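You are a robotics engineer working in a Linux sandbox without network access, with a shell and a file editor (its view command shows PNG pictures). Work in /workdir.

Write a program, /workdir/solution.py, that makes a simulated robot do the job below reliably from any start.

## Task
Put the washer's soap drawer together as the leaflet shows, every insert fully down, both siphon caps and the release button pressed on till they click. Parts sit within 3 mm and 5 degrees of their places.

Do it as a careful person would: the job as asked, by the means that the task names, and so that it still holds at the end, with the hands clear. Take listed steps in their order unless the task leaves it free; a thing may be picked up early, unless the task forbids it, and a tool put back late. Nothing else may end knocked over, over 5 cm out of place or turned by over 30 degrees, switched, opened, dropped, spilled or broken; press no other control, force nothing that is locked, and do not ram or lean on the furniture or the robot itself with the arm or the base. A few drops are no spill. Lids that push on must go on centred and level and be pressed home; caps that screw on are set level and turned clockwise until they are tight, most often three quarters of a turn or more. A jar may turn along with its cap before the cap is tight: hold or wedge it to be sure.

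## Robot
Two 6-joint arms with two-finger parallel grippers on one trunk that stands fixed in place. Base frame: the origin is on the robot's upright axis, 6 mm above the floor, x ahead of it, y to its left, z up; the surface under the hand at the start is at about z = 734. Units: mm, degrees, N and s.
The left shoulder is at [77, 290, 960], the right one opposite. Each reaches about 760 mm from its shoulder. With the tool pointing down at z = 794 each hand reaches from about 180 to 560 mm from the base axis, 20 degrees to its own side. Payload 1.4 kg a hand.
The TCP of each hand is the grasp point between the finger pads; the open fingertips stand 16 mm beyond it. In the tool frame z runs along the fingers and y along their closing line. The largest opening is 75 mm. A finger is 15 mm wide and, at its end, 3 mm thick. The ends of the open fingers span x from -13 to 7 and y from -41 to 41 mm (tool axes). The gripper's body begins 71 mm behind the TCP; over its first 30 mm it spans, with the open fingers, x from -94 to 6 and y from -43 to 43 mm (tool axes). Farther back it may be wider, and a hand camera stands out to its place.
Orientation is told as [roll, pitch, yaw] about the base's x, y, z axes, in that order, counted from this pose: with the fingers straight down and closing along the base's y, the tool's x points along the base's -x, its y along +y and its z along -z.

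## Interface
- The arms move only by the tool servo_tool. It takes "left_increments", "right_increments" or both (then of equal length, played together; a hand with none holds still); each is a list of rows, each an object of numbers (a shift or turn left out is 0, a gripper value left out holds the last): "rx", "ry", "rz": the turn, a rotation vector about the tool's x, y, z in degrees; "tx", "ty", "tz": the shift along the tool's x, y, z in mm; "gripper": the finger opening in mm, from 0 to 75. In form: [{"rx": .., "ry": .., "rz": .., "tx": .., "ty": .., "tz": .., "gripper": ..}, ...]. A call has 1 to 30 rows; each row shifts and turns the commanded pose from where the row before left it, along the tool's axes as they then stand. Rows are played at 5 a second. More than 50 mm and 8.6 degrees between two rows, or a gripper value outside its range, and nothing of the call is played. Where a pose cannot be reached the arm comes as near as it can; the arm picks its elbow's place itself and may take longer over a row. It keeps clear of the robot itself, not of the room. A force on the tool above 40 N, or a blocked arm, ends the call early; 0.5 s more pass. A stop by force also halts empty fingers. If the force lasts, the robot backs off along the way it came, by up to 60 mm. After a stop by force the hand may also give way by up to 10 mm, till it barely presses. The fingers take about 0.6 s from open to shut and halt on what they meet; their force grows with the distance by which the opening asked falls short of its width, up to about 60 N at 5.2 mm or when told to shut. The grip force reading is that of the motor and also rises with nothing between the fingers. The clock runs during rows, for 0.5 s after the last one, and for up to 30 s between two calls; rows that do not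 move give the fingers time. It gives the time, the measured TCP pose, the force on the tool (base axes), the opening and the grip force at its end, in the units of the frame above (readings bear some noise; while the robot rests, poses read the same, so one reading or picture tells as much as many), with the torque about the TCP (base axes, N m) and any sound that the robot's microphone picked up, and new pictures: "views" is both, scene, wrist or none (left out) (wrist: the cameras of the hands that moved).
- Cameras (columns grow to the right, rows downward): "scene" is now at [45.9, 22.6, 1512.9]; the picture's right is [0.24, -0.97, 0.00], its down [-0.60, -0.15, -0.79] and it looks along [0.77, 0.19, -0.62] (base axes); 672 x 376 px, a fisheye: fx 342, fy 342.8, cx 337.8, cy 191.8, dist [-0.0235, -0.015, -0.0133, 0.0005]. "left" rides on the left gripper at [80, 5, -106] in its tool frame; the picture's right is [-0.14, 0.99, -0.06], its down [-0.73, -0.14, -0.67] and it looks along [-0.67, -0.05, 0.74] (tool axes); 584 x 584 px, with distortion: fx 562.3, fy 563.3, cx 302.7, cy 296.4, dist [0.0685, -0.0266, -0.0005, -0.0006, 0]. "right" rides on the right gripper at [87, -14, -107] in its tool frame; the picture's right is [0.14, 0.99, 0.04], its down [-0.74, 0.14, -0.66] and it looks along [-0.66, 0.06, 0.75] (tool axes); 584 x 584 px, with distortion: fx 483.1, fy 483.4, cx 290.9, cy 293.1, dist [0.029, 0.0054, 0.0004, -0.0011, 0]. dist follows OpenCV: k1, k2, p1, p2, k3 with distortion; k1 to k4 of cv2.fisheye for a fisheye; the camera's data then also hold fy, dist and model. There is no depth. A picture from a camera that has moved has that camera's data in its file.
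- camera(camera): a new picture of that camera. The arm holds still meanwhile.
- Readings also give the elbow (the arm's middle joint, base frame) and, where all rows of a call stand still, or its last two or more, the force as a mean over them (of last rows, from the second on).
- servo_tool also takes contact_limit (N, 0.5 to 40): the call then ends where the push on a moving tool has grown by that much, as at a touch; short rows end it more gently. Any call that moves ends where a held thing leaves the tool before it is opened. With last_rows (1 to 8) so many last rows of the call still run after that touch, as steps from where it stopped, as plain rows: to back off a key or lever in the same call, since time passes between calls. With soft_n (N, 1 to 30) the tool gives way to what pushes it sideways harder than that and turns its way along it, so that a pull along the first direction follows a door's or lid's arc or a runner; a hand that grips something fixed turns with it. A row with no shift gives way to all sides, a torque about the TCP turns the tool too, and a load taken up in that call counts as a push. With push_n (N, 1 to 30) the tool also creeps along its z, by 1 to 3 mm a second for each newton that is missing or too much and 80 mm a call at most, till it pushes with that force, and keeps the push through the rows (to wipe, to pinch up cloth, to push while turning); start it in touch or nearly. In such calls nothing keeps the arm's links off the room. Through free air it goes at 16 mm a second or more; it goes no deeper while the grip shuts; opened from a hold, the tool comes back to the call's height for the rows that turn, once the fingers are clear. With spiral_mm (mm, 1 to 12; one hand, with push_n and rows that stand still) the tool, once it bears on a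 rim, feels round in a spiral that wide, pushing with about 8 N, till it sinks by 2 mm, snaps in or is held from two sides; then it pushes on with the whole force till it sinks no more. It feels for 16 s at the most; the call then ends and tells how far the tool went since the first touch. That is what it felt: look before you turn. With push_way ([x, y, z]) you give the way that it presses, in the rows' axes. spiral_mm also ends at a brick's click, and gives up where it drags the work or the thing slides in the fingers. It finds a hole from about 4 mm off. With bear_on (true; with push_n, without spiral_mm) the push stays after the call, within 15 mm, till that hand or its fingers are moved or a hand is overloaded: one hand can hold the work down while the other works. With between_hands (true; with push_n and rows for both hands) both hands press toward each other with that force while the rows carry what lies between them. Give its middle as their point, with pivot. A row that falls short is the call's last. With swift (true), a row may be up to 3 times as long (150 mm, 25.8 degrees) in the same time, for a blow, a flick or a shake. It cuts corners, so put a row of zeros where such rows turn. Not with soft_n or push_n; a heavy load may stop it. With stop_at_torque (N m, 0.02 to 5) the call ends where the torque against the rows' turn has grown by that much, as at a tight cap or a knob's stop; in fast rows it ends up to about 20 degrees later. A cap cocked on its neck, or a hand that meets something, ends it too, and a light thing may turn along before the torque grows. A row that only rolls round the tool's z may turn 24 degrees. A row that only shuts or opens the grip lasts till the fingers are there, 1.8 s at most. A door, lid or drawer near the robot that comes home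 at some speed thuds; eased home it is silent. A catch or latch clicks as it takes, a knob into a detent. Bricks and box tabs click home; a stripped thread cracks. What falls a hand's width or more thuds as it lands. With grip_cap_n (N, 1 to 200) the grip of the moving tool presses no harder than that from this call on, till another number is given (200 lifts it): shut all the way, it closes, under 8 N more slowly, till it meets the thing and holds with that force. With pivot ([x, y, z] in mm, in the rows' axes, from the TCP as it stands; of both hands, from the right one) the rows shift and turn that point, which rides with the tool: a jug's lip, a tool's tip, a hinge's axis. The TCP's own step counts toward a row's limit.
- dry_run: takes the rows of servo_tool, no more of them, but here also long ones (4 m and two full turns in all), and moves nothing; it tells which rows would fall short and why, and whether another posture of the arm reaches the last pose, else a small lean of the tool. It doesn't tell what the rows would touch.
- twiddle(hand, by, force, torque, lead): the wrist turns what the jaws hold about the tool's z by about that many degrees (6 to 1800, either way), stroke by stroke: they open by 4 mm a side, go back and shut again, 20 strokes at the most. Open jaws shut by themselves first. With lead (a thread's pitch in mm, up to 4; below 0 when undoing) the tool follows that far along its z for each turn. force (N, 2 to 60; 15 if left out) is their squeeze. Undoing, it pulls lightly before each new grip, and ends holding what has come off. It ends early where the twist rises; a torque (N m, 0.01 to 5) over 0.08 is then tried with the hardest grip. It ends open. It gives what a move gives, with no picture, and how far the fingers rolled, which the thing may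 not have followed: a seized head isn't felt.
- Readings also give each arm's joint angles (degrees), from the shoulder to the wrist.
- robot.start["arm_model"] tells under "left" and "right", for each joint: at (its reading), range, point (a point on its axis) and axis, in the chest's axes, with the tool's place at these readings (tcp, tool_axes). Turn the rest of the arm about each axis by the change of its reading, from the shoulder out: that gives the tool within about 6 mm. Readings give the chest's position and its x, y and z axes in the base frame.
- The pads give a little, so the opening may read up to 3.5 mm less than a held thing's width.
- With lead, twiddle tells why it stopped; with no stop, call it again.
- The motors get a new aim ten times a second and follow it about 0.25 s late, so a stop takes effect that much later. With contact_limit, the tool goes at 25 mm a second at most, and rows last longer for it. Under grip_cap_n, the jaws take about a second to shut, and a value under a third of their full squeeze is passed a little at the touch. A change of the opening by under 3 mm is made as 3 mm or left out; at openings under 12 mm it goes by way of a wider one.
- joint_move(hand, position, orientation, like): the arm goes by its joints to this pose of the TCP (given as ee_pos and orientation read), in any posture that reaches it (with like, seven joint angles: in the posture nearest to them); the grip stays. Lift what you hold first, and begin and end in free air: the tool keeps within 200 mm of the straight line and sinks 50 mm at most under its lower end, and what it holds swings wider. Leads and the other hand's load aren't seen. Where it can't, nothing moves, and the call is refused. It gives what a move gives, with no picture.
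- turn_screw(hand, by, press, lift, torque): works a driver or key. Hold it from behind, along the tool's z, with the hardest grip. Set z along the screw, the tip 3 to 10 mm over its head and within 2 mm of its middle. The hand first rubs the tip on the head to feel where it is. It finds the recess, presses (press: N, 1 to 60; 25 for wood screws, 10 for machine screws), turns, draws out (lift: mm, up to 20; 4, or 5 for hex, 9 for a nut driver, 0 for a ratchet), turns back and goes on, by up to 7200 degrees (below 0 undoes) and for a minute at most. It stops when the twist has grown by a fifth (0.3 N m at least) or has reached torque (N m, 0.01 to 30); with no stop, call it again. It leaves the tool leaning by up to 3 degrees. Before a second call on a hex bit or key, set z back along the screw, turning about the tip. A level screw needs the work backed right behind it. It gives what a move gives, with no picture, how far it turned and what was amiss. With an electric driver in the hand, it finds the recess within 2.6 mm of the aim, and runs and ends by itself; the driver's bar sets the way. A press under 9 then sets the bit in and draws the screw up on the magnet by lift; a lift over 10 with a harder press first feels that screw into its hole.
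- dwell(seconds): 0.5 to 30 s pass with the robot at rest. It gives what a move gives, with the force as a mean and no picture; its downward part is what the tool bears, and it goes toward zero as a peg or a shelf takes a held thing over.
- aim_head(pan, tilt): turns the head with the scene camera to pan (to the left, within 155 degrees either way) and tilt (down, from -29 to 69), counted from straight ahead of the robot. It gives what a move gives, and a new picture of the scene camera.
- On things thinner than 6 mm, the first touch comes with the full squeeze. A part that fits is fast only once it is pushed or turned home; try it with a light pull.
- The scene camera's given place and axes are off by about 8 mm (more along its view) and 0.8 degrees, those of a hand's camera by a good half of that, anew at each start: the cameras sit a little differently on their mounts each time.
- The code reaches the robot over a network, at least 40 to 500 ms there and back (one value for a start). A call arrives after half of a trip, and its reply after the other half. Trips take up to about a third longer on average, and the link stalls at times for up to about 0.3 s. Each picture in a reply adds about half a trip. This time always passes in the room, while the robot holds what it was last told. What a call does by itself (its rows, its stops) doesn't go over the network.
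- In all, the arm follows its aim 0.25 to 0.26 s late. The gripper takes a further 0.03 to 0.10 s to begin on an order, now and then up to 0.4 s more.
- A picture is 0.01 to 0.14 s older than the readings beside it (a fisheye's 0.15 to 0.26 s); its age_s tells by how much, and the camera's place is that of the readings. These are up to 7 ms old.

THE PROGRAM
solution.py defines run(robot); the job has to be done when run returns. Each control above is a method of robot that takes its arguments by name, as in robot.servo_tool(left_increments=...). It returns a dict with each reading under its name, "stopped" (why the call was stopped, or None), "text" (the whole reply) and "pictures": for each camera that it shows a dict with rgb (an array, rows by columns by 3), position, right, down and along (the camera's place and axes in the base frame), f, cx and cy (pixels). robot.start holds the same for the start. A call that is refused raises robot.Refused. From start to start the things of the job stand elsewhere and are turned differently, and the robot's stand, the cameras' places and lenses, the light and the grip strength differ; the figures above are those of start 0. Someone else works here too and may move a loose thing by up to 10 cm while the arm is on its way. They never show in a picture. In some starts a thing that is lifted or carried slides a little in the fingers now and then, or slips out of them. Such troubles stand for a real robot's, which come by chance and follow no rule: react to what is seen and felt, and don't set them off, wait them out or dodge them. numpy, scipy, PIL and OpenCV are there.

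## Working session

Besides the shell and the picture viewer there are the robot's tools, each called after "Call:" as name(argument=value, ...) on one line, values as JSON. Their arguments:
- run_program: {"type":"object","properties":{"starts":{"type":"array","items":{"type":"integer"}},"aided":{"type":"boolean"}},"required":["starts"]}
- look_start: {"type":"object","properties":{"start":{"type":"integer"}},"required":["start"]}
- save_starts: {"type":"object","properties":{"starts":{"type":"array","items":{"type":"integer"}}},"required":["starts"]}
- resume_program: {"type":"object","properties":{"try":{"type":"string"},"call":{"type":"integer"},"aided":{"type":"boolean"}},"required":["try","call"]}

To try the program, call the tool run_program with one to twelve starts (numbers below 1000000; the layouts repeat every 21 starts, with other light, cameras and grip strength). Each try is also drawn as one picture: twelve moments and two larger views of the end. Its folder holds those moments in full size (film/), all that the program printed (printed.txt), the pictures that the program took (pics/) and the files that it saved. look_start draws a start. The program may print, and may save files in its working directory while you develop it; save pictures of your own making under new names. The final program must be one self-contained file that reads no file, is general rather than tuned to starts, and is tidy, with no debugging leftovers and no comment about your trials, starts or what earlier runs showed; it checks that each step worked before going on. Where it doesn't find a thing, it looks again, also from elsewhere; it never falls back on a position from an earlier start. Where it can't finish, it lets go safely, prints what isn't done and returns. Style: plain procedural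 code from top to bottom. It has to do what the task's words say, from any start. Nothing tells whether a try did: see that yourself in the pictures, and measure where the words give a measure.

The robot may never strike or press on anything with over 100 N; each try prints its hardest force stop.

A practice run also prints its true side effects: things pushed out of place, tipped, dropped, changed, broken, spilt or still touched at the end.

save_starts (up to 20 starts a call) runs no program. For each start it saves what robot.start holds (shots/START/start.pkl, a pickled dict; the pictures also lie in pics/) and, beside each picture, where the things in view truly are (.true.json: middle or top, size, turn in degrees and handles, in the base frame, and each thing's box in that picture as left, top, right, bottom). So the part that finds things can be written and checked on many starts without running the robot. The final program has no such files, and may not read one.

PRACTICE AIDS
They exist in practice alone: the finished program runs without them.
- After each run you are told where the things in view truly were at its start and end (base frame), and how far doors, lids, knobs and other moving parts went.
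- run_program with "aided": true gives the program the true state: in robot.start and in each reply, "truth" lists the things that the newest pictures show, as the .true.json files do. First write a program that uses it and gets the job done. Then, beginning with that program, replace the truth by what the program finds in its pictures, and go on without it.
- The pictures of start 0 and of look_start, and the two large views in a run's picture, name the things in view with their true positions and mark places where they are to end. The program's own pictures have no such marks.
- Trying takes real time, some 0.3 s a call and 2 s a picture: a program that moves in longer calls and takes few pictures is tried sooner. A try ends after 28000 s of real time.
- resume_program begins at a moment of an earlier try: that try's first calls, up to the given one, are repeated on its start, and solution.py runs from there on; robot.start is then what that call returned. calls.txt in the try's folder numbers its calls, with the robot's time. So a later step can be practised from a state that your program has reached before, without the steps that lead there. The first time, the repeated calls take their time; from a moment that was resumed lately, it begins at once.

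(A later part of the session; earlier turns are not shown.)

View /tmp/m.png

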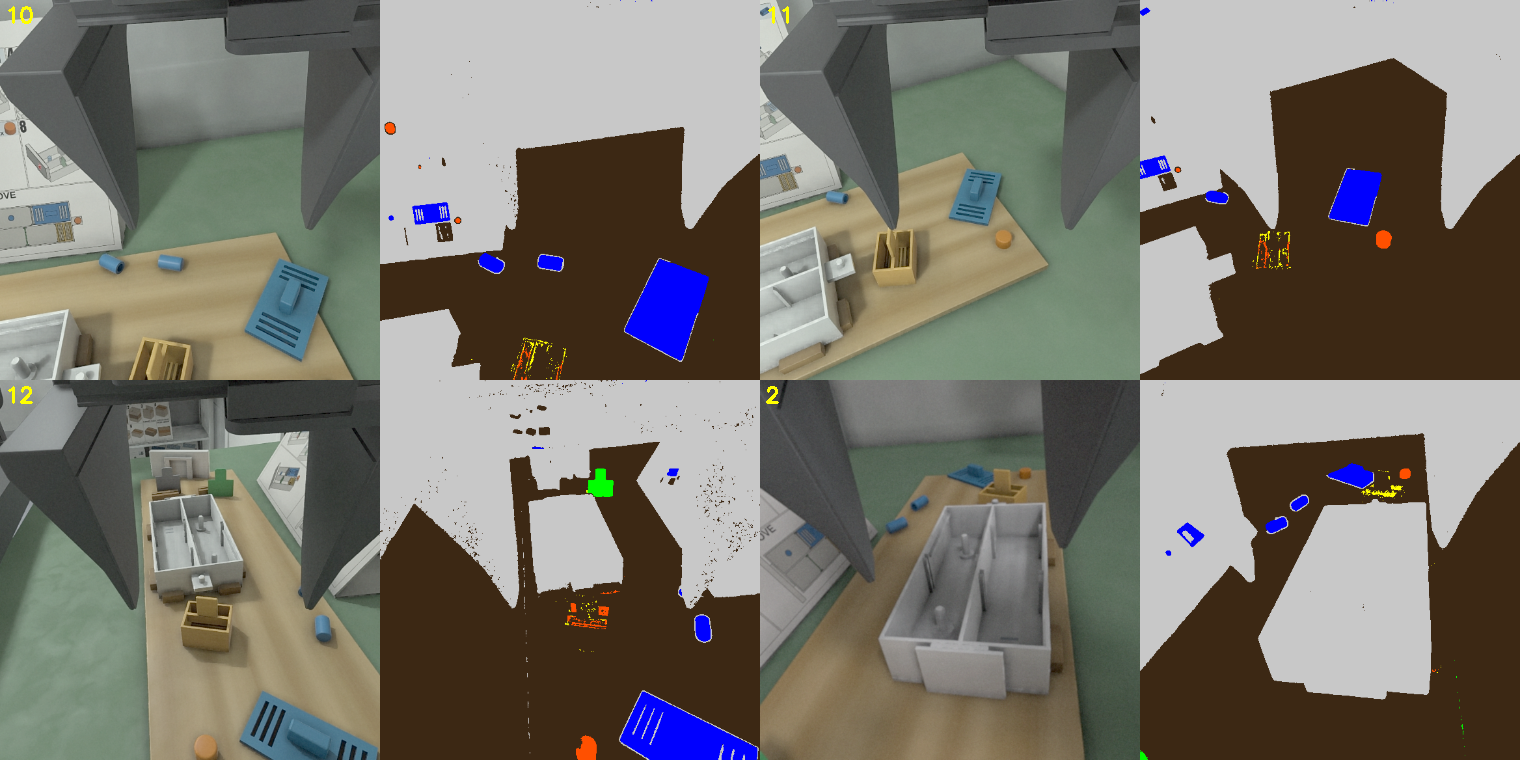

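```bash
cd /workdir && wc -l src/*.py && cat src/g_find.py
```

```text
   116 src/a_kin.py
   279 src/b_vision.py
    98 src/c_things.py
   314 src/d_plan.py
   275 src/e_arm.py
   269 src/f_look.py
   333 src/g_find.py
   197 src/h_handle.py
   230 src/i_insert.py
    86 src/z_run.py
  2197 total
# ---------------------------------------------------------------------------
# Finding the parts: roughly by their colours, exactly by their edges
# ---------------------------------------------------------------------------
# A tint is log(red / green) and log(blue / green). Each camera learns those of three surfaces at these points.
SURFACES = {"drawer": shift_grid(45, 8) * (2, 1, 0) + 40 * Z, "board": shift_grid(110, 10) * (3, 1, 0) + (0, 40, 1),
            "table": shift_grid(450, 20) * (1, 0.5, 0) + (0, -40, 1 - BOARD_THICKNESS)}
# Each colour with the surface that it is told against, its tint from there, and its spread.
COLOURS = [("blue", "drawer", (-0.6, 0.43), (0.28, 0.14)), ("green", "drawer", (-0.48, -0.68), (0.2, 0.15)),
           ("orange", "board", (0.43, -0.42), (0.1, 0.3)), ("yellow", "board", (0, -0.63), (0.1, 0.29)),
           ("grey", "drawer", (0.03, -0.04), (0.07, 0.08)), ("ground", "table", (0.03, 0), (0.07, 0.09)),
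           ("ground", "board", (0.03, 0), (0.09, 0.11)), ("ground", "board", (0.16, -0.17), (0.05, 0.17))]
# The merits of a fit that may show a part, and of one that clearly does.
FAINT, CLEAR = 0.33, 0.44


def tints(rgb):
    levels = np.log(rgb + np.float32(3))
    return levels[..., ::2] - levels[..., 1:2]


def learn_tints(views):
    screens = [(STATION, WORLD["board"])]
    for surface, points in SURFACES.items():
        points = apply(WORLD["board"], points)
        for camera in {view["camera"] for view in views}:
            pixels = [pick_pixels(view["rgb"], project(view, points[in_sight(view, points, screens)]))
                      for view in views if view["camera"] == camera]
            WORLD["tints"][camera, surface] = np.median(tints(np.vstack(pixels)), 0)


def has_colour(view, colour):
    if "colours" not in view:
        seen, misfits = tints(view["rgb"]), []
        for _, surface, tint, spread in COLOURS:
            off = (seen - np.float32(WORLD["tints"][view["camera"], surface] + tint)) / np.float32(spread)
            misfits.append(off[..., 0] ** 2 + off[..., 1] ** 2 + 2 * float(np.log(spread).sum()))
        view["colours"] = np.argmin(misfits, 0).astype(np.uint8)
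    return np.array([entry[0] == colour for entry in COLOURS])[view["colours"]]


def covered(view, shape, place):
    """The pixels that a shape covers, with a margin."""
    mask, points = np.zeros(view["range"].shape, np.uint8), apply(place, shape["points"])
    points = points[apply(inv(view["pose"]), points)[:, 2] > 20]
    if len(points):
        cv2.fillConvexPoly(mask, cv2.convexHull(project(view, points).astype(np.int32)), 1)
    return cv2.dilate(mask, np.ones((3, 3), np.uint8), iterations=1 if view["fisheye"] else 4) > 0


def beyond_table(view):
    """The pixels that show the room round the table."""
    top = cv2.erode(has_colour(view, "ground").astype(np.uint8), np.ones((5, 5), np.uint8))
    patches = [patch for patch in cv2.findContours(top, cv2.RETR_EXTERNAL, cv2.CHAIN_APPROX_SIMPLE)[0]
               if cv2.contourArea(patch) > 0.01 * top.size]
    return cv2.fillConvexPoly(top * 0, cv2.convexHull(np.vstack(patches)), 1) == 0 if patches else top < 0


def votes(view, part, place=None):
    """For each pixel 1 if it may show the part, -1 if it does not, and 0 if something known is in the way.
    With the part's rough pose, only what stands before it is in the way."""
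    kind = KINDS[part["kind"]]
    matching, unknown = has_colour(view, kind["colour"]), view["range"] < FAR
    if place is None:
        unknown |= covered(view, LEAFLET, WORLD["leaflet"]) | beyond_table(view)
        unknown |= covered(view, LEAFLET_FOOT, WORLD["leaflet"] @ pose(rotation=turn(X * LEAFLET_LEAN)))
    known = [(DRAWER, WORLD["drawer"], "grey")] + [(KINDS[other["kind"]]["shape"], other["pose"], KINDS[other["kind"]]["colour"])
                                                   for other in others_than(part)]
    for shape, where, colour in known:
        before = place is None or blocked(shape, apply(inv(where), view["pose"][:3, 3]),
                                          apply(inv(where) @ place, kind["shape"]["filling"])).any()
        unknown |= covered(view, shape, where) & np.where(matching, colour == kind["colour"], before)
    return cv2.GaussianBlur(np.where(unknown, 0, np.where(matching, 1, -1)).astype(np.float32), (0, 0), 1)


def singled_out(view, part, ballot):
    """A view with the votes for a part, and with only the edges next to that part's colour."""
    near = cv2.dilate(has_colour(view, KINDS[part["kind"]]["colour"]).astype(np.uint8), np.ones((9, 9), np.uint8))
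    weight = (0.05 + 0.95 * cv2.GaussianBlur(near.astype(np.float32), (0, 0), 1))[..., None]
    return dict(edged(view, weight), ballot=ballot)


def likely_spots(part, views, ballots, count):
    """Points above the ground that have the part's colour in all views, the best first."""
    shape = KINDS[part["kind"]]["shape"]
    grid = np.stack(np.meshgrid(np.arange(170, 800, 5.0), np.arange(-600, 600, 5.0), [0.0], indexing="ij"), -1)[:, :, 0]
    grid[..., 2] = ground_height(grid)
    layers = [sum(pick_pixels(ballot, project(view, grid + height * Z)) for view, ballot in zip(views, ballots))
              for height in np.arange(5, shape["size"][2], 15)]
    merit, spots = ndimage.gaussian_filter(np.square(np.maximum(layers, 0)).sum(0), norm(shape["size"]) / 25), []
    for _, place in part.get("doubtful", ()):
        merit[norm((grid - apply(place, shape["middle"]))[..., :2], axis=-1) < 0.4 * norm(shape["size"]) + 10] = 0
    for _ in range(count):
        if merit.max() > 0.01:
            spots.append(grid.reshape(-1, 3)[merit.argmax()])
            merit[norm(grid - spots[-1], axis=-1) < 0.4 * norm(shape["size"]) + 10] = 0
    return spots


def magnification(view, point):
    return view["focal"][0] / norm(view["pose"][:3, 3] - point)


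def best_shift(shape, place, shifts, views, reluctance=0.0):
    """The best agreement of edges and colour over these shifts of a pose, and the pose that has it."""
    filling, scores = apply(place, shape["filling"][:30]) + shifts[:, None], -reluctance * norm(shifts, axis=1)
    for view in views:
        blur = 2.5 * max(magnification(view, place[:3, 3]), 1.3)
        blur = view["blur"] if abs((view["blur"] or 0) - blur) < 1.5 else int(blur + 0.5)
        scores += (score_shifts(view, shape, place, shifts, blur, 70)
                   + 0.4 * pick_pixels(view["ballot"], project(view, filling)).mean(1))
    return scores.max(), shifted(place, shifts[scores.argmax()])


def colour_share(part, place, views, screens):
    """How much of a part at this pose has the part's colour, where it is in sight."""
    kind, hits = KINDS[part["kind"]], []
    points = apply(place, kind["shape"]["filling"])
    for view in views:
        hits += list(pick_pixels(has_colour(view, kind["colour"]), project(view, points[in_sight(view, points, screens)])))
    return np.sum(hits) / (len(hits) + 1)


def fit_part(part, views, place, belief, reaches=(7, 5, 3, 2, 1.5), expected=None, pivot=None):
    """An edge fit of a part, with a merit that also counts its colour; less so where it is expected, as sheen pales it."""
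    screens = screens_for(part)
    fit = fit_edges(views, KINDS[part["kind"]]["shape"], place, belief, reaches, screens, expected, pivot)
    fit["merit"] = fit["score"] * np.interp(colour_share(part, fit["pose"], views, screens), (0, 0.85),
                                            (0 if expected is None else 0.7, 1))
    return fit


def leaning_guess(shape, place, views):
    """Tip a pose about, step by step, while that improves it."""
    shifts = np.vstack([shift_grid(5, 2.5) + height * Z for height in (-5, -2.5, 0, 2.5, 5)])
    score = -np.inf
    for angle in (10, 10, 10, 5, 5, 2.5):
        for axis in (X, -X, Y, -Y, Z, -Z):
            guess = best_shift(shape, nudged(place, np.r_[0, 0, 0, angle * axis], apply(place, shape["middle"])), shifts, views)
            score, place = max((score, place), guess, key=lambda choice: choice[0])
    return place


def fit_on_ground(part, views, place, belief):
    """A fit of a part whose merit is less if it lies in the ground or in a rack, or hovers."""
    fit, shape = fit_part(part, views, place, belief), KINDS[part["kind"]]["shape"]
    on_board = inv(WORLD["board"]) @ fit["pose"]
    gap = box_distance(GROUND["boxes"], apply(on_board, shape["points"])).min()
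    buried = inside(FIXTURES, apply(on_board, shape["filling"])).mean()
    fit["merit"] *= np.interp(gap, (-6, -3, 5, 15), (0.75, 1, 1, 0.85)) * np.interp(buried, (0.15, 0.4), (1, 0.5))
    return fit


def pose_near(part, spot, views):
    """The best fit of a part that lies about this spot in any way."""
    kind = KINDS[part["kind"]]
    shape, size = kind["shape"], norm(kind["shape"]["size"])
    shifts, firsts, seconds = shift_grid(8 + size / 6, 1.5 + size / 60), [], []
    for rest in kind["rests"]:
        span = 360 // len(kind["alike"]) if abs(rest[2, 2]) > 0.9 else 360
        guesses = [best_shift(shape, resting(shape, spot, turn(Z * yaw) @ rest), shifts, views)
                   for yaw in np.arange(0, span, 15 if size < 50 else 7.5 if rest is UPRIGHT else 12)]
        guesses.sort(key=lambda guess: -guess[0])
        firsts.append(guesses[0][1])
        seconds += [guess for _, guess in guesses if norm(turn_vector(guess @ inv(firsts[-1]))) > 25][:1]
    fits = [fit_on_ground(part, views, guess, trust([5, 5, 1, 0.3, 0.3, 8])) for guess in firsts + seconds]
    best = max(fits, key=lambda fit: fit["merit"])
    for guess in firsts if best["merit"] < 0.55 else ():
        fit = fit_on_ground(part, views, leaning_guess(shape, guess, views), trust([4] * 6))
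        best = fit if fit["merit"] > best["merit"] + 0.06 else best
    return best


def right_way_round(part, place, views, evidence=0.0):
    """A part's pose with its dark mark on the side where the views show it, and how sure that is."""
    if "mark" not in KINDS[part["kind"]]:
        return place, np.inf
    mark, around, inward, shade, turn_over = KINDS[part["kind"]]["mark"]
    for sign, side in ((1, place), (-1, place @ turn_over)):
        for view in views:
            sight = apply(side, np.mean(mark, 0)) - view["pose"][:3, 3]
            facing = unit(sight) @ side[:3, :3] @ inward
            if facing * 9 * view["focal"][0] / norm(sight) > 5 and in_sight(view, apply(side, mark), screens_for(part)).all():
                exact = fit_part(part, [edged(view)], side, trust([2, 2, 2, 0.1, 0.1, 0.1]), (3, 2))["pose"]
                dark, light = (np.median(pick_pixels(view["rgb"], project(view, apply(exact, points))).mean(-1))
                               for points in (mark, around))
                log("   end", sign, facing, dark / (light + 1))
                evidence += sign * facing * np.clip((shade - dark / (light + 1)) / (0.6 - 0.6 * shade), -1.2, 2)
    return place if evidence >= 0 else place @ turn_over, abs(evidence)


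def locate(part, views):
    """Search these views for a part. Gives the best fit, or None."""
    ballots, best = [votes(view, part) for view in views], None
    for spot in likely_spots(part, views, ballots, 3 + len(views) // 6):
        near = spot + shift_grid(20, 10) + 15 * Z
        sharpness = [in_sight(view, near, screens_for(part)).mean() ** 2 * magnification(view, spot) for view in views]
        some = [index for index in np.argsort(sharpness)[::-1][:3] if sharpness[index] > 0.05]
        if some:
            fit = pose_near(part, spot, [singled_out(views[index], part, ballots[index]) for index in some])
            log("   spot", part["kind"], spot, np.array(some), fit["merit"], fit["score"])
            best = fit if best is None or fit["merit"] > best["merit"] else best
            if best["merit"] > CLEAR:
                break
    if best is None or best["merit"] < 0.2:
        return None
    best["pose"], best["sureness"] = right_way_round(part, best["pose"], views)
    return best


def is_located(part, views):
    """Whether these views show a part; if so, its pose is noted."""
    fit = locate(part, views)
    if fit and fit["merit"] > FAINT:
        part.update(pose=fit["pose"], sureness=fit["sureness"], merit=fit["merit"])
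    return part["pose"] is not None


def track(part, views, place, belief, shifts, turns=((0, 0, 0),), pivot=None):
    """Fit a part that is near this pose, by about one of the shifts and turns."""
    shape, views = KINDS[part["kind"]]["shape"], [singled_out(view, part, votes(view, part, place)) for view in views]
    pivot = apply(place, shape["middle"]) if pivot is None else pivot
    guesses = [best_shift(shape, nudged(place, np.r_[0, 0, 0, angles], pivot), shifts, views, 0.005) for angles in turns]
    guesses.sort(key=lambda guess: -guess[0])
    fits = [fit_part(part, views, guess, belief, expected=place, pivot=pivot) for _, guess in guesses[:2] + [(0, place)]]
    fit = max(fits, key=lambda choice: choice["merit"] - 0.005 * norm(difference(choice["pose"], place, pivot)[:3]))
    keep("track", part["kind"], views, fit, place, belief, shifts, turns, pivot, WORLD["parts"], WORLD["drawer"])
    return fit


def track_lying(part, views, height_doubt):
    """Fit a part that lies about where it was seen last. The flatter the view, the more a miss is put down to height."""
    tilted = np.abs(part["pose"][2, :3]).max() < 0.995 and abs(part["pose"][2, 2]) > 0.1
    sight = unit((views[-1]["pose"] - part["pose"])[:3, 3])
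    plane = turn_onto(Z, sight + max(12 * sight[2] - 4, 0.15) * Z)
    belief = trust([4, 4, height_doubt] + [3 if tilted else 0.2] * 2 + [5])
    belief[:3, :3] = plane @ belief[:3, :3] @ plane.T
    return track(part, views, part["pose"], belief, shift_grid(12, 1.2, *plane.T[:2]), np.outer((-6, 0, 6), Z))


def mend(view, place, found):
    """Mend the poses of a hand's view and of its arm, knowing the true place of a thing that the view has at found."""
    arm, tool = ARMS[view["camera"]], model_tool(view["camera"], view["q"])
    view["pose"] = place @ inv(found) @ view["pose"]
    arm["mend"] = tool[:3, 3], difference(view["pose"] @ inv(arm["mount"]), tool, tool[:3, 3])


def shapes_in_hands():
    return [(KINDS[arm["held"]["kind"]]["shape"], tool_now(hand) @ arm["held"]["in_hand"])
            for hand, arm in ARMS.items() if arm["held"]]


def registered(view):
    """A hand's view, its pose mended by what it shows of the drawer and the board."""
    pivot = at_height(view, view["centre"] * (1, 0.6), WORLD["board"][2, 3])[0]
    fit = fit_edges([edged(view)], STATION, WORLD["board"], trust([2] * 3 + [0.3] * 3), (7, 5, 3, 2, 1.5),
                    shapes_besides() + shapes_in_hands(), pivot=pivot)
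    log("  registered", fit["score"], fit["count"], difference(fit["pose"], WORLD["board"], pivot))
    if fit["score"] > 0.5 and fit["count"] > 100:
        mend(view, WORLD["board"], fit["pose"])
    return view


def best_look(robot, target, azimuths, distance, elevation, screens):
    """Look at a point with the hand that can do it best."""
    choices = {hand: view_joints(hand, target, azimuths, distance, elevation, 80, screens=screens) for hand in HANDS}
    hand = min(HANDS, key=lambda hand: choices[hand][1] + norm(tool_now(hand)[:3, 3] - target) / 600)
    travel(robot, hand, choices[hand][0], WIDE_OPEN)
    return registered(hand_view(robot, hand))


def inspect(robot, part):
    """Look closely at a part whose pose is known roughly. Tells whether it is there."""
    shape, views, enough = KINDS[part["kind"]]["shape"], [], FAINT if part.get("faint") else CLEAR
    azimuths, elevation = range(0, 360, 15), 58
    if part["pose"][2, 2] > 0.9 and shape["size"][0] < 0.2 * shape["size"][1]:
        azimuths, elevation = azimuth_of(part["pose"][:3, 0]) + np.array([-30, 0, 30, 150, 180, 210]), 50
    for _ in range(3):
        if part["sureness"] < 1 and abs(part["pose"][2, 2]) < 0.5:
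            azimuths, elevation = azimuth_of(part["pose"][:3, 2]) + np.array([0, 180]) + (0, 25, -25)[len(views)], 45
        views.append(best_look(robot, apply(part["pose"], shape["middle"]), azimuths, 170 + norm(shape["size"]) / 2,
                               elevation, screens_for(part)))
        fit = track_lying(part, views, 0.7)
        if fit["merit"] < 0.5:
            fit = max([fit, locate(part, views) or fit], key=lambda choice: choice["merit"])
        log("inspect", part["kind"], fit["merit"], difference(fit["pose"], part["pose"], fit["pivot"]))
        part["merit"] = fit["merit"]
        if fit["merit"] > FAINT:
            part["pose"], part["sureness"] = right_way_round(part, fit["pose"], views, part["sureness"] * ("sureness" not in fit))
            if part["sureness"] > 0.5 and fit["merit"] > (enough if len(views) > 1 else 0.5):
                return True
        azimuths = azimuth_of(views[-1]["pose"][:3, 2]) + np.array([-70, 70])
    return fit["merit"] > enough


def search_for(robot, part):
    """Look for a part where the head sees its colour and where it was last, then all over the board.
    If nothing is clearly the part, what is most like it will do."""
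    part.update(doubtful=[], faint=False)
    head, views = overview(robot), []
    spots = likely_spots(part, [head], [votes(head, part)], 3) + [part[key] for key in ("last",) if key in part]
    stops = [(spot, azimuth, 300, 65) for spot in spots for azimuth in (-40, 40)]
    stops += [(apply(WORLD["board"], (*target, 25)), azimuth + 15, distance + 40, elevation + 10)
              for _, target, azimuth, distance, elevation in TOUR]
    for target, azimuth, distance, elevation in stops:
        views = views[-3:] + [best_look(robot, target + 10 * Z, [azimuth], distance, elevation, screens_for(part))]
        if is_located(part, [head] + views):
            if inspect(robot, part):
                part["doubtful"] = []
                return
            part["doubtful"].append((part["merit"], part["pose"]))
            part["pose"] = None
    merit, place = max(part.pop("doubtful"), key=lambda choice: choice[0], default=(0, None))
    if merit < FAINT:
        raise Trouble(f"the {part['kind']} is not to be found")
    part.update(pose=place, sureness=0, faint=True)


def find_parts(robot):
    """Find all parts in the views of the survey, the larger of each colour first."""
    views = WORLD.pop("views")
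    learn_tints(views)
    views = [registered(view) if view["camera"] in HANDS else view for view in views]
    for kind in ("grille", "strainer", "gate", "panel", "divider", "cap", "cap", "button"):
        part = {"kind": kind, "pose": None}
        WORLD["parts"].append(part)
        if not is_located(part, views):
            search_for(robot, part)
    for part in WORLD["parts"]:
        if part["merit"] < CLEAR and not inspect(robot, part):
            part["pose"] = None
            search_for(robot, part)
```

```bash
cd /workdir && cat src/c_things.py && cat dev/sv.py dev/col2.py dev/col3.py dev/colopt.py; ls /tmp/*.pkl
```

```text
# ---------------------------------------------------------------------------
# The drawer and its parts. The drawer's frame has its origin under the middle
# of the body, x towards the button's tab and y towards the lane with the tubes.
# A part's frame lies in the middle of its underside, with the drawer's axes
# when the part is in its place.
# ---------------------------------------------------------------------------
def mirrored(boxes):
    return list(boxes) + [(x0, x1, -y1, -y0, z0, z1) for x0, x1, y0, y1, z0, z1 in boxes]


def rib_pair(x, lane):
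    return [(x - 1.5, x + 1.5, *sorted((lane * y, lane * (y + 4))), 3, 44) for y in (1.5, 53)]


LANE = 29.25
BOARD_THICKNESS = 12.0
DRAWER_BOXES = ([(-110, 110, -60, 60, 0, 3), (-110, -107, -60, 60, 3, 48), (107, 110, -60, 60, 3, 48),
                 (-107, 107, -1.5, 1.5, 3, 48), (-114.1, -110, -20, 20, 0, 48), (-117.1, -114.1, -30, 30, 0, 48),
                 (110, 140, -12, 12, 30, 36), (11.6, 107, 1.5, 5.5, 38, 41.5), (11.6, 107, 53, 57, 38, 41.5)]
                + mirrored([(-107, 107, 57, 60, 3, 48)]) + rib_pair(-3.5, 1) + rib_pair(3.5, 1)
                + rib_pair(-28.5, -1) + rib_pair(-21.5, -1) + rib_pair(60.6, -1))
DRAWER_ROUNDS = [(-58, LANE, 9, 3, 7), (-58, LANE, 4.5, 7, 29), (65, LANE, 9, 3, 7), (65, LANE, 4.5, 7, 29),
                 (128, 0, 4, 36, 45)]
BLOCKS = mirrored([(-90, -50, 60.6, 70.6, 0, 12), (50, 90, 60.6, 70.6, 0, 12), (110.6, 120.6, 25, 50, 0, 12)])
RACKS = [(x, x + 8, y - 30, y + 30, 0, 14) for x in (-230, -218) for y in (-25, 80)]
BOARD_BOX = (-350, 350, -80, 160, -BOARD_THICKNESS, 0)

DRAWER = make_shape(DRAWER_BOXES + BLOCKS, DRAWER_ROUNDS, spacing=2.5)
STATION = make_shape(DRAWER_BOXES + BLOCKS + RACKS + [BOARD_BOX], DRAWER_ROUNDS, spacing=3.5)
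FIXTURES = make_shape(BLOCKS + RACKS, spacing=20)
BOARD = make_shape([np.add(BOARD_BOX, (1, -1, 1, -1, 0, -1))], spacing=300)
GROUND = make_shape([BOARD_BOX, (-900, 900, -600, 600, -300, -BOARD_THICKNESS)], spacing=300)
LEAFLET_LEAN = 25.0
LEAFLET = make_shape([(-210, 210, 0, 3, 0, 297)], spacing=8)
LEAFLET_FOOT = make_shape([(-215, 215, 0, 260, 0, 3)], spacing=50)

CAP = make_shape(rounds=[(0, 0, 8, 0, 28)], rings=[(4.75, 0)], spacing=1.2, bevel=0.25)
BUTTON = make_shape(rounds=[(0, 0, 10, 0, 14)], rings=[(4.0, 0)], spacing=1.2, bevel=0.5)
DIVIDER, GATE = (make_shape([(-1.5, 1.5, -27.25, 27.25, 0, height), (-1.5, 1.5, -12, 12, height, 62)], spacing=1.5, bevel=0.18)
                 for height in (44, 38))
STRAINER = make_shape([(-21.8, 21.8, -27.25, 27.25, 0, 2), (-21.8, -18.8, -27.25, 27.25, 2, 36),
                       (18.8, 21.8, -27.25, 27.25, 2, 36), (-2, 2, -24.25, 24.25, 32, 36), (-2, 2, -12, 12, 36, 62)]
                      + mirrored([(-18.8, 18.8, 24.25, 27.25, 2, 36)]), bevel=0.45)
GRILLE = make_shape([(-16, 16, -6, 6, 5, 23)] + mirrored([(-50.5, 50.5, 19, 27.25, 0, 5)])
                    + [(x0, x1, -19, 19, 0, 5) for x0, x1 in
                       ((-50.5, -44), (-40, -36), (-32, -28), (-24, 24), (28, 32), (36, 40), (44, 50.5))])
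PANEL = make_shape([(-14, 0, -75, 75, 0, 66), (0, 7, -35, 35, 48, 53), (-14.1, -14, -45.7, 45.7, 7.1, 29.9)]
                   + mirrored([(0, 7, 30.8, 35, 0, 48), (4, 7, 22, 30.8, 0, 48)]), bevel=0.75)

HALF_TURNS = [pose(rotation=turn(Z * a)) for a in (0, 180)]
FINE_TURNS = [pose(rotation=turn(Z * a)) for a in range(0, 360, 5)]
ALL_TURNS = FINE_TURNS[::3]
UPRIGHT, ON_SIDE, UPSIDE_DOWN = np.eye(3), turn(Y * 90), turn(Y * 180)
BORE = shift_grid(3, 1), [6.5 * way[:3, 0] for way in ALL_TURNS], Z, 0.75
PULL_FIELD = ([(-14, y, z) for y in (-40, -10, 0, 10, 40) for z in (14, 19, 24)],
              [(-14, y, 35) for y in (-10, 0, 10)] + [(-14, y, z) for y in (-52, 52) for z in (14, 24)], X, 0.86)
MAKESHIFT = 12

# alike: turns that leave the part the same. rests: how it can lie on the table.
# grips: (point, closing direction, width, reluctance) of the ways to take it. keep off: what a finger could catch on.
# mark: what tells its two sides apart: dark points, light points, the way into them, their ratio, the turn-over.
KINDS = {
    "cap": {"shape": CAP, "colour": "blue", "alike": ALL_TURNS, "rests": [ON_SIDE, UPRIGHT, UPSIDE_DOWN],
            "grips": [((0, 0, 19), Y, 16, 0), ((0, 0, 11), Y, 16, 0.6), ((0, 0, 14), Z, 28, 1.5)],
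            "mark": (*BORE, pose(28 * Z, UPSIDE_DOWN))},
    "button": {"shape": BUTTON, "colour": "orange", "alike": ALL_TURNS, "rests": [UPRIGHT, ON_SIDE, UPSIDE_DOWN],
               "grips": [((0, 0, 8.5), Y, 20, 0), ((0, 0, 5.5), Y, 20, 0.3), ((0, 0, 7), Z, 14, 1.5)],
               "mark": (*BORE, pose(14 * Z, UPSIDE_DOWN))},
    "divider": {"shape": DIVIDER, "colour": "grey", "alike": HALF_TURNS, "rests": [UPRIGHT, ON_SIDE],
                "grips": [((0, 0, 52), X, 3, 0), ((0, 0, 20), Y, 54.5, MAKESHIFT)]},
    "grille": {"shape": GRILLE, "colour": "blue", "alike": HALF_TURNS, "rests": [UPRIGHT, UPSIDE_DOWN],
               "grips": [((0, 0, 16), Y, 12, 0), ((0, 0, 16), X, 32, 1), ((4, 0, 19), Y, 12, 3),
                         ((0, 0, 2.5), Y, 54.5, MAKESHIFT)]},
    "strainer": {"shape": STRAINER, "colour": "yellow", "alike": HALF_TURNS, "rests": [UPRIGHT, ON_SIDE, turn(X * 90)],
                 "grips": [((0, 0, 51), X, 4, 0), ((0, 0, 16), X, 43.6, MAKESHIFT), ((0, 0, 16), Y, 54.5, MAKESHIFT)]},
    "panel": {"shape": PANEL, "colour": "grey", "alike": HALF_TURNS[:1], "rests": [UPRIGHT, ON_SIDE, turn(Y * -90)],
              "grips": ([((-7, y, 63.2), X, 14, abs(y) / 16) for y in (0, 25, -25, 50, -50)]
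                        + [((-7, y, 64.8), X, 14, abs(y) / 16 + 0.2) for y in (0, 25, -25)]
                        + [((-7, y, 33), Z, 66, MAKESHIFT) for y in (40, -40)]),
              "keep off": [make_shape([(0, 7, -35, 35, 48, 54.3)])],
              "mark": (*PULL_FIELD, pose(-14 * X, turn(Z * 180)))},
}
KINDS["gate"] = dict(KINDS["divider"], shape=GATE, colour="green")

# The leaflet's steps in their order. seat: the part's place in the drawer. mouth: the height at which its underside
# first meets the drawer. It is offered with a tilt over the landing spot, so that its lowest corner enters first,
# and is then pushed towards one guide after the other till it has sunk in so far.
STEPS = [dict(zip(("name", "kind", "seat", "mouth", "tilt", "landing", "guides", "sunk", "snaps"), row)) for row in (
    ("first siphon cap", "cap", (-58, LANE, 7.8), 30.5, (0, 0, 0), (0, 0), [(0, 0)], 4, True),
    ("second siphon cap", "cap", (65, LANE, 7.8), 30.5, (0, 0, 0), (0, 0), [(0, 0)], 4, True),
    ("divider", "divider", (0, LANE, 3.7), 48, (3, 0, 0), (0, 2), [(0, -1.5)], 6, False),
    ("grille", "grille", (56, LANE, 40.2), 48, (3, 1, 0), (-1, 2), [(1, -1.5)], 4.5, False),
    ("liquid gate", "gate", (-25, -LANE, 3.7), 48, (3, 0, 0), (0, 2), [(0, -1.5)], 6, False),
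    ("strainer", "strainer", (84.5, -LANE, 3), 48, (3, 3, 0), (-1, 2), [(1.5, -1.5)], 6, False),
    ("release button", "button", (128, 0, 36.5), 45.5, (0, 0, 0), (0, 0), [(0, 0)], 3, True),
    ("front panel", "panel", (-117.5, 0, 0.8), 48, (5, 0, 0.4), (-2.8, -12), [(1.5, -12), (4, 3), (0, 2)], 7, False))]


"""offline replay of the survey (and the finder with F=1)"""
exec(open('/workdir/dev/load.py').read())
def picture(f):
    p=json.load(open(f[:-3]+'json'));p['rgb']=cv2.imread(f)[:,:,::-1].copy();return p
class Fake:
    def camera(s,camera): return {'pictures':{camera:s.pic}}
    def aim_head(s,**k): return {'pictures':{'scene':picture(FILES[0])}}
def look_at(robot,hand,*a):
    r,f=QUEUE[hand].pop(0);note_readings(r);ARMS[hand]['q']=ARMS[hand]['q']+EXTRA[hand];robot.pic=picture(f);return hand_view(robot,hand)
def travel(*a): pass
def search_for(robot,part): print('   SEARCH',part['kind'])
def replay(run):
    global FILES,QUEUE,EXTRA
    EXTRA={h:np.random.randn(6)*(1,.7,.7,2.5,2.5,2.5)*float(os.environ.get('E',0)) for h in HANDS}
    load(run,0);FILES=picfiles(run);R=pickle.load(open(run+'/replies.pkl','rb'));QUEUE={h:[] for h in HANDS};n=0
    for i,r in enumerate(R):
        if r[0] in('camera','aim_head'):
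            if r[0]=='camera' and n<13: QUEUE[FILES[n].split('_')[-1][:-4]].append((R[i-1][3],FILES[n]))
            n+=1
    for h in HANDS: ARMS[h].update(errors=np.zeros(24),offsets=np.zeros(6),mend=(np.zeros(3),np.zeros(6)),held=None,mount=ARMS[h]['fingers']['mount'] if 'fingers' in ARMS[h] else ARMS[h]['given mount'])
    note_readings(R[1][3]);robot=Fake();WORLD.update(parts=[],sightings=[],tints={})
    view,board=head_view(robot);station=np.r_[board[:3,3],azimuth_of(board[:3,0])]
    WORLD.update({"station by head": station}, station=station, board=board, drawer=board)
    WORLD.update(leaflet=find_leaflet(view)["pose"], views=[dict(view, board=inv(view["pose"]) @ board)])
    calibrate();survey(robot);return robot
if __name__=='__main__':
    LOG=[];_log=log
    def log(*a):
        LOG.append(a)
        if os.environ.get('V'): _log(*a)
    for run in sys.argv[1:]:
        if not os.path.exists(run+'/replies.pkl'): continue
        LOG.clear();t=time.time()
        try: robot=replay(run)
        except Trouble as e: print(e);continue
        print(run[5:],' '.join('%.2f'%a[3] for a in LOG if a[0]=='tour'),'%.0fs'%(time.time()-t),ARMS['left']['offsets'],ARMS['right']['offsets'],flush=True)
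        if os.environ.get('F'):
            LOG.clear();find_parts(robot);print('     ',' '.join('%s %.2f'%(a[1][:3],a[4]) for a in LOG if 'spot' in a[0]))
        elif os.environ.get('V'): montage([draw(v,[(STATION,WORLD['board'])]) for v in WORLD['views'][6:12]],3)
        if os.environ.get('F'):
            T=true_parts(run);print('      err',[(p['kind'][:3],round(min(norm((apply(p['pose'],KINDS[p['kind']]['shape']['middle'])-c)[:2]) for k,c,t in T if k==p['kind']))) for p in WORLD['parts'] if p['pose'] is not None and min(norm((apply(p['pose'],KINDS[p['kind']]['shape']['middle'])-c)[:2]) for k,c,t in T if k==p['kind'])>4],flush=True)
import sys;A=sys.argv[1:];sys.argv=['x','y']
exec(open('/workdir/dev/coldata.py').read())
seen=set();rows=[]
for run in A:
    s=int(run.split('start')[1])
    if s in seen or not os.path.exists(run+'/replies.pkl') or not os.path.exists(run+'/state_0029.pkl'): continue
    seen.add(s);views=survey_views(run);WORLD['tints']={};learn_tints(views);D={}
    if s==1024:
        c=[c for k,c,t in true_parts(run) if k=='button'][0];WORLD['parts'][-1]['pose']=pose(c-7*Z)
    n=min(sum(in_sight(v,apply(WORLD['board'],SURFACES['table']),[(STATION,WORLD['board'])]).sum() for v in views if v['camera']==c) for c in ('scene','left','right'))
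    for v in views:
        if v['camera']=='scene': continue
        def add(name,col,pts,screens): D.setdefault(name,[]).extend(pick_pixels(has_colour(v,col),project(v,pts[in_sight(v,pts,screens)])))
        for p in WORLD['parts']:
            S=KINDS[p['kind']]['shape'];add(p['kind'],KINDS[p['kind']]['colour'],apply(p['pose'],S['middle']+(S['filling']-S['middle'])*0.7),screens_for(p))
        add('board','ground',apply(WORLD['board'],shift_grid(110,10)*(3,1,0)+(0,40,0)),screens_for(None))
        for col in('orange','yellow'): add('rack'+col[0],col,apply(WORLD['board'],np.array([np.linspace(b[::2]+3,b[1::2]-3,6) for b in FIXTURES['boxes']]).reshape(-1,3)),[(DRAWER,WORLD['drawer'])]+shapes_besides())
        g=shift_grid(450,30)*(1,.6,0);g=g[(np.abs(g[:,0])>370)|(g[:,1]<-100)]-12*Z
        add('table','ground',apply(WORLD['board'],g),screens_for(None))
    rows.append([s,n]+[np.mean(D[k]) for k in sorted(D)])
R=np.array(rows);print(len(R),'min table pts',R[:,1].min())
for i,k in enumerate(sorted(D)):
    c=R[:,i+2];o=np.argsort(-c if k.startswith('rack') else c)[:4];print(k,'median %.2f'%np.median(c),[(int(R[j,0]),round(float(c[j]),2)) for j in o])
import sys;A=sys.argv[1:];__name__='x'
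exec(open('/workdir/dev/sv.py').read())
VERB=0;run=A[0]
_load=load
def load(run,k):
    _load('runs/032_start3019',0);S=pickle.load(open(run+'/replies.pkl','rb'))
    for h in HANDS:
        p=picture(run+'/pics/000_%s.png'%h);f=[f for f in picfiles(run) if h in f][0];c=int(os.path.basename(f)[:3])
        i=[i for i,r in enumerate(S) if r[0] in('camera','aim_head')][picfiles(run).index(f)]
        ARMS[h]['given mount']=inv(read_pose(S[i-1][3],h))@make_view(picture(f))['pose'];ARMS[h].pop('fingers',0);fit_fingers(h,[dict(make_view(p),gap=75)])
replay(run);views=WORLD['views'];learn_tints(views);print({k:v.round(2).tolist() for k,v in WORLD['tints'].items()})
views=[registered(v) if v['camera'] in HANDS else v for v in views];pickle.dump((ARMS,WORLD),open('/tmp/w%s.pkl'%run.split('start')[1],'wb'));ims=[]
PAL={'blue':(0,0,255),'orange':(255,80,0),'yellow':(255,255,0),'green':(0,255,0),'grey':(200,200,200),'ground':(60,40,20)}
for n in A[1:]:
    v=views[int(n)];has_colour(v,'blue');m=np.array([PAL[c[0]] for c in COLOURS],np.uint8)[v['colours']]
    ims+=[label(cv2.resize(bright(v['raw']),(380,380))[::-1,::-1].copy(),n),cv2.resize(m,(380,380))[::-1,::-1].copy()]
montage(ims,4)
import pickle,numpy as np
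out=pickle.load(open('/tmp/col.pkl','rb'));P=[];G=[];K=[];S=[]
ks=['button','strainer','board','rack']
for s,D in out.items():
    for ki,k in enumerate(ks):
        y=np.vstack([D[k][D[k][:,3]==c][:,:2]-np.median(D['board'][D['board'][:,3]==c],0)[:2] for c in (1,2)])
        if k=='board': y=y[(y[:,1]<0.15)][::8]
        if len(y)<20: continue
        P.append(y);G.append(np.full(len(y),len(K)));K.append(ki);S.append(s)
P=np.vstack(P).astype(np.float32);G=np.concatenate(G);K=np.array(K);S=np.array(S);N=np.bincount(G)
def ev(x,show=False):
    x=x.reshape(4,4);c=np.argmin([(((P-r[:2])/r[2:])**2).sum(1)+2*np.log(r[2:]).sum() for r in x],0).clip(0,2)
    e=np.bincount(G,c!=K.clip(0,2)[G])/N
    if show:
        for ki,k in enumerate(ks): o=np.argsort(-e[K==ki])[:5];print(k,'%.3f'%np.median(e[K==ki]),list(zip(S[K==ki][o].tolist(),e[K==ki][o].round(2).tolist())))
    return (e**2*np.array([1,1,30,.7])[K]).sum()
x=np.array([.42,-.5,.12,.35, .02,-.8,.11,.33, .03,0,.09,.11, .15,-.22,.06,.16]);b=ev(x,1);print(b)
rng=np.random.default_rng(0);free=np.ones(16);free[8:12]=0
for i in range(1500):
    y=(x+rng.normal(size=16)*np.tile([.01,.04,.01,.02],4)*(rng.random(16)<.3)*free).round(2)
    if y.reshape(4,4)[:,2:].min()<.04: continue
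    v=ev(y)
    if v<b:x,b=y,v
print(x.reshape(4,4),ev(x,1))
/tmp/col.pkl
/tmp/dp.pkl
/tmp/dp2.pkl
/tmp/drift.pkl
/tmp/gb.pkl
/tmp/lay.pkl
/tmp/log.pkl
/tmp/variants.pkl
/tmp/w3012.pkl
```

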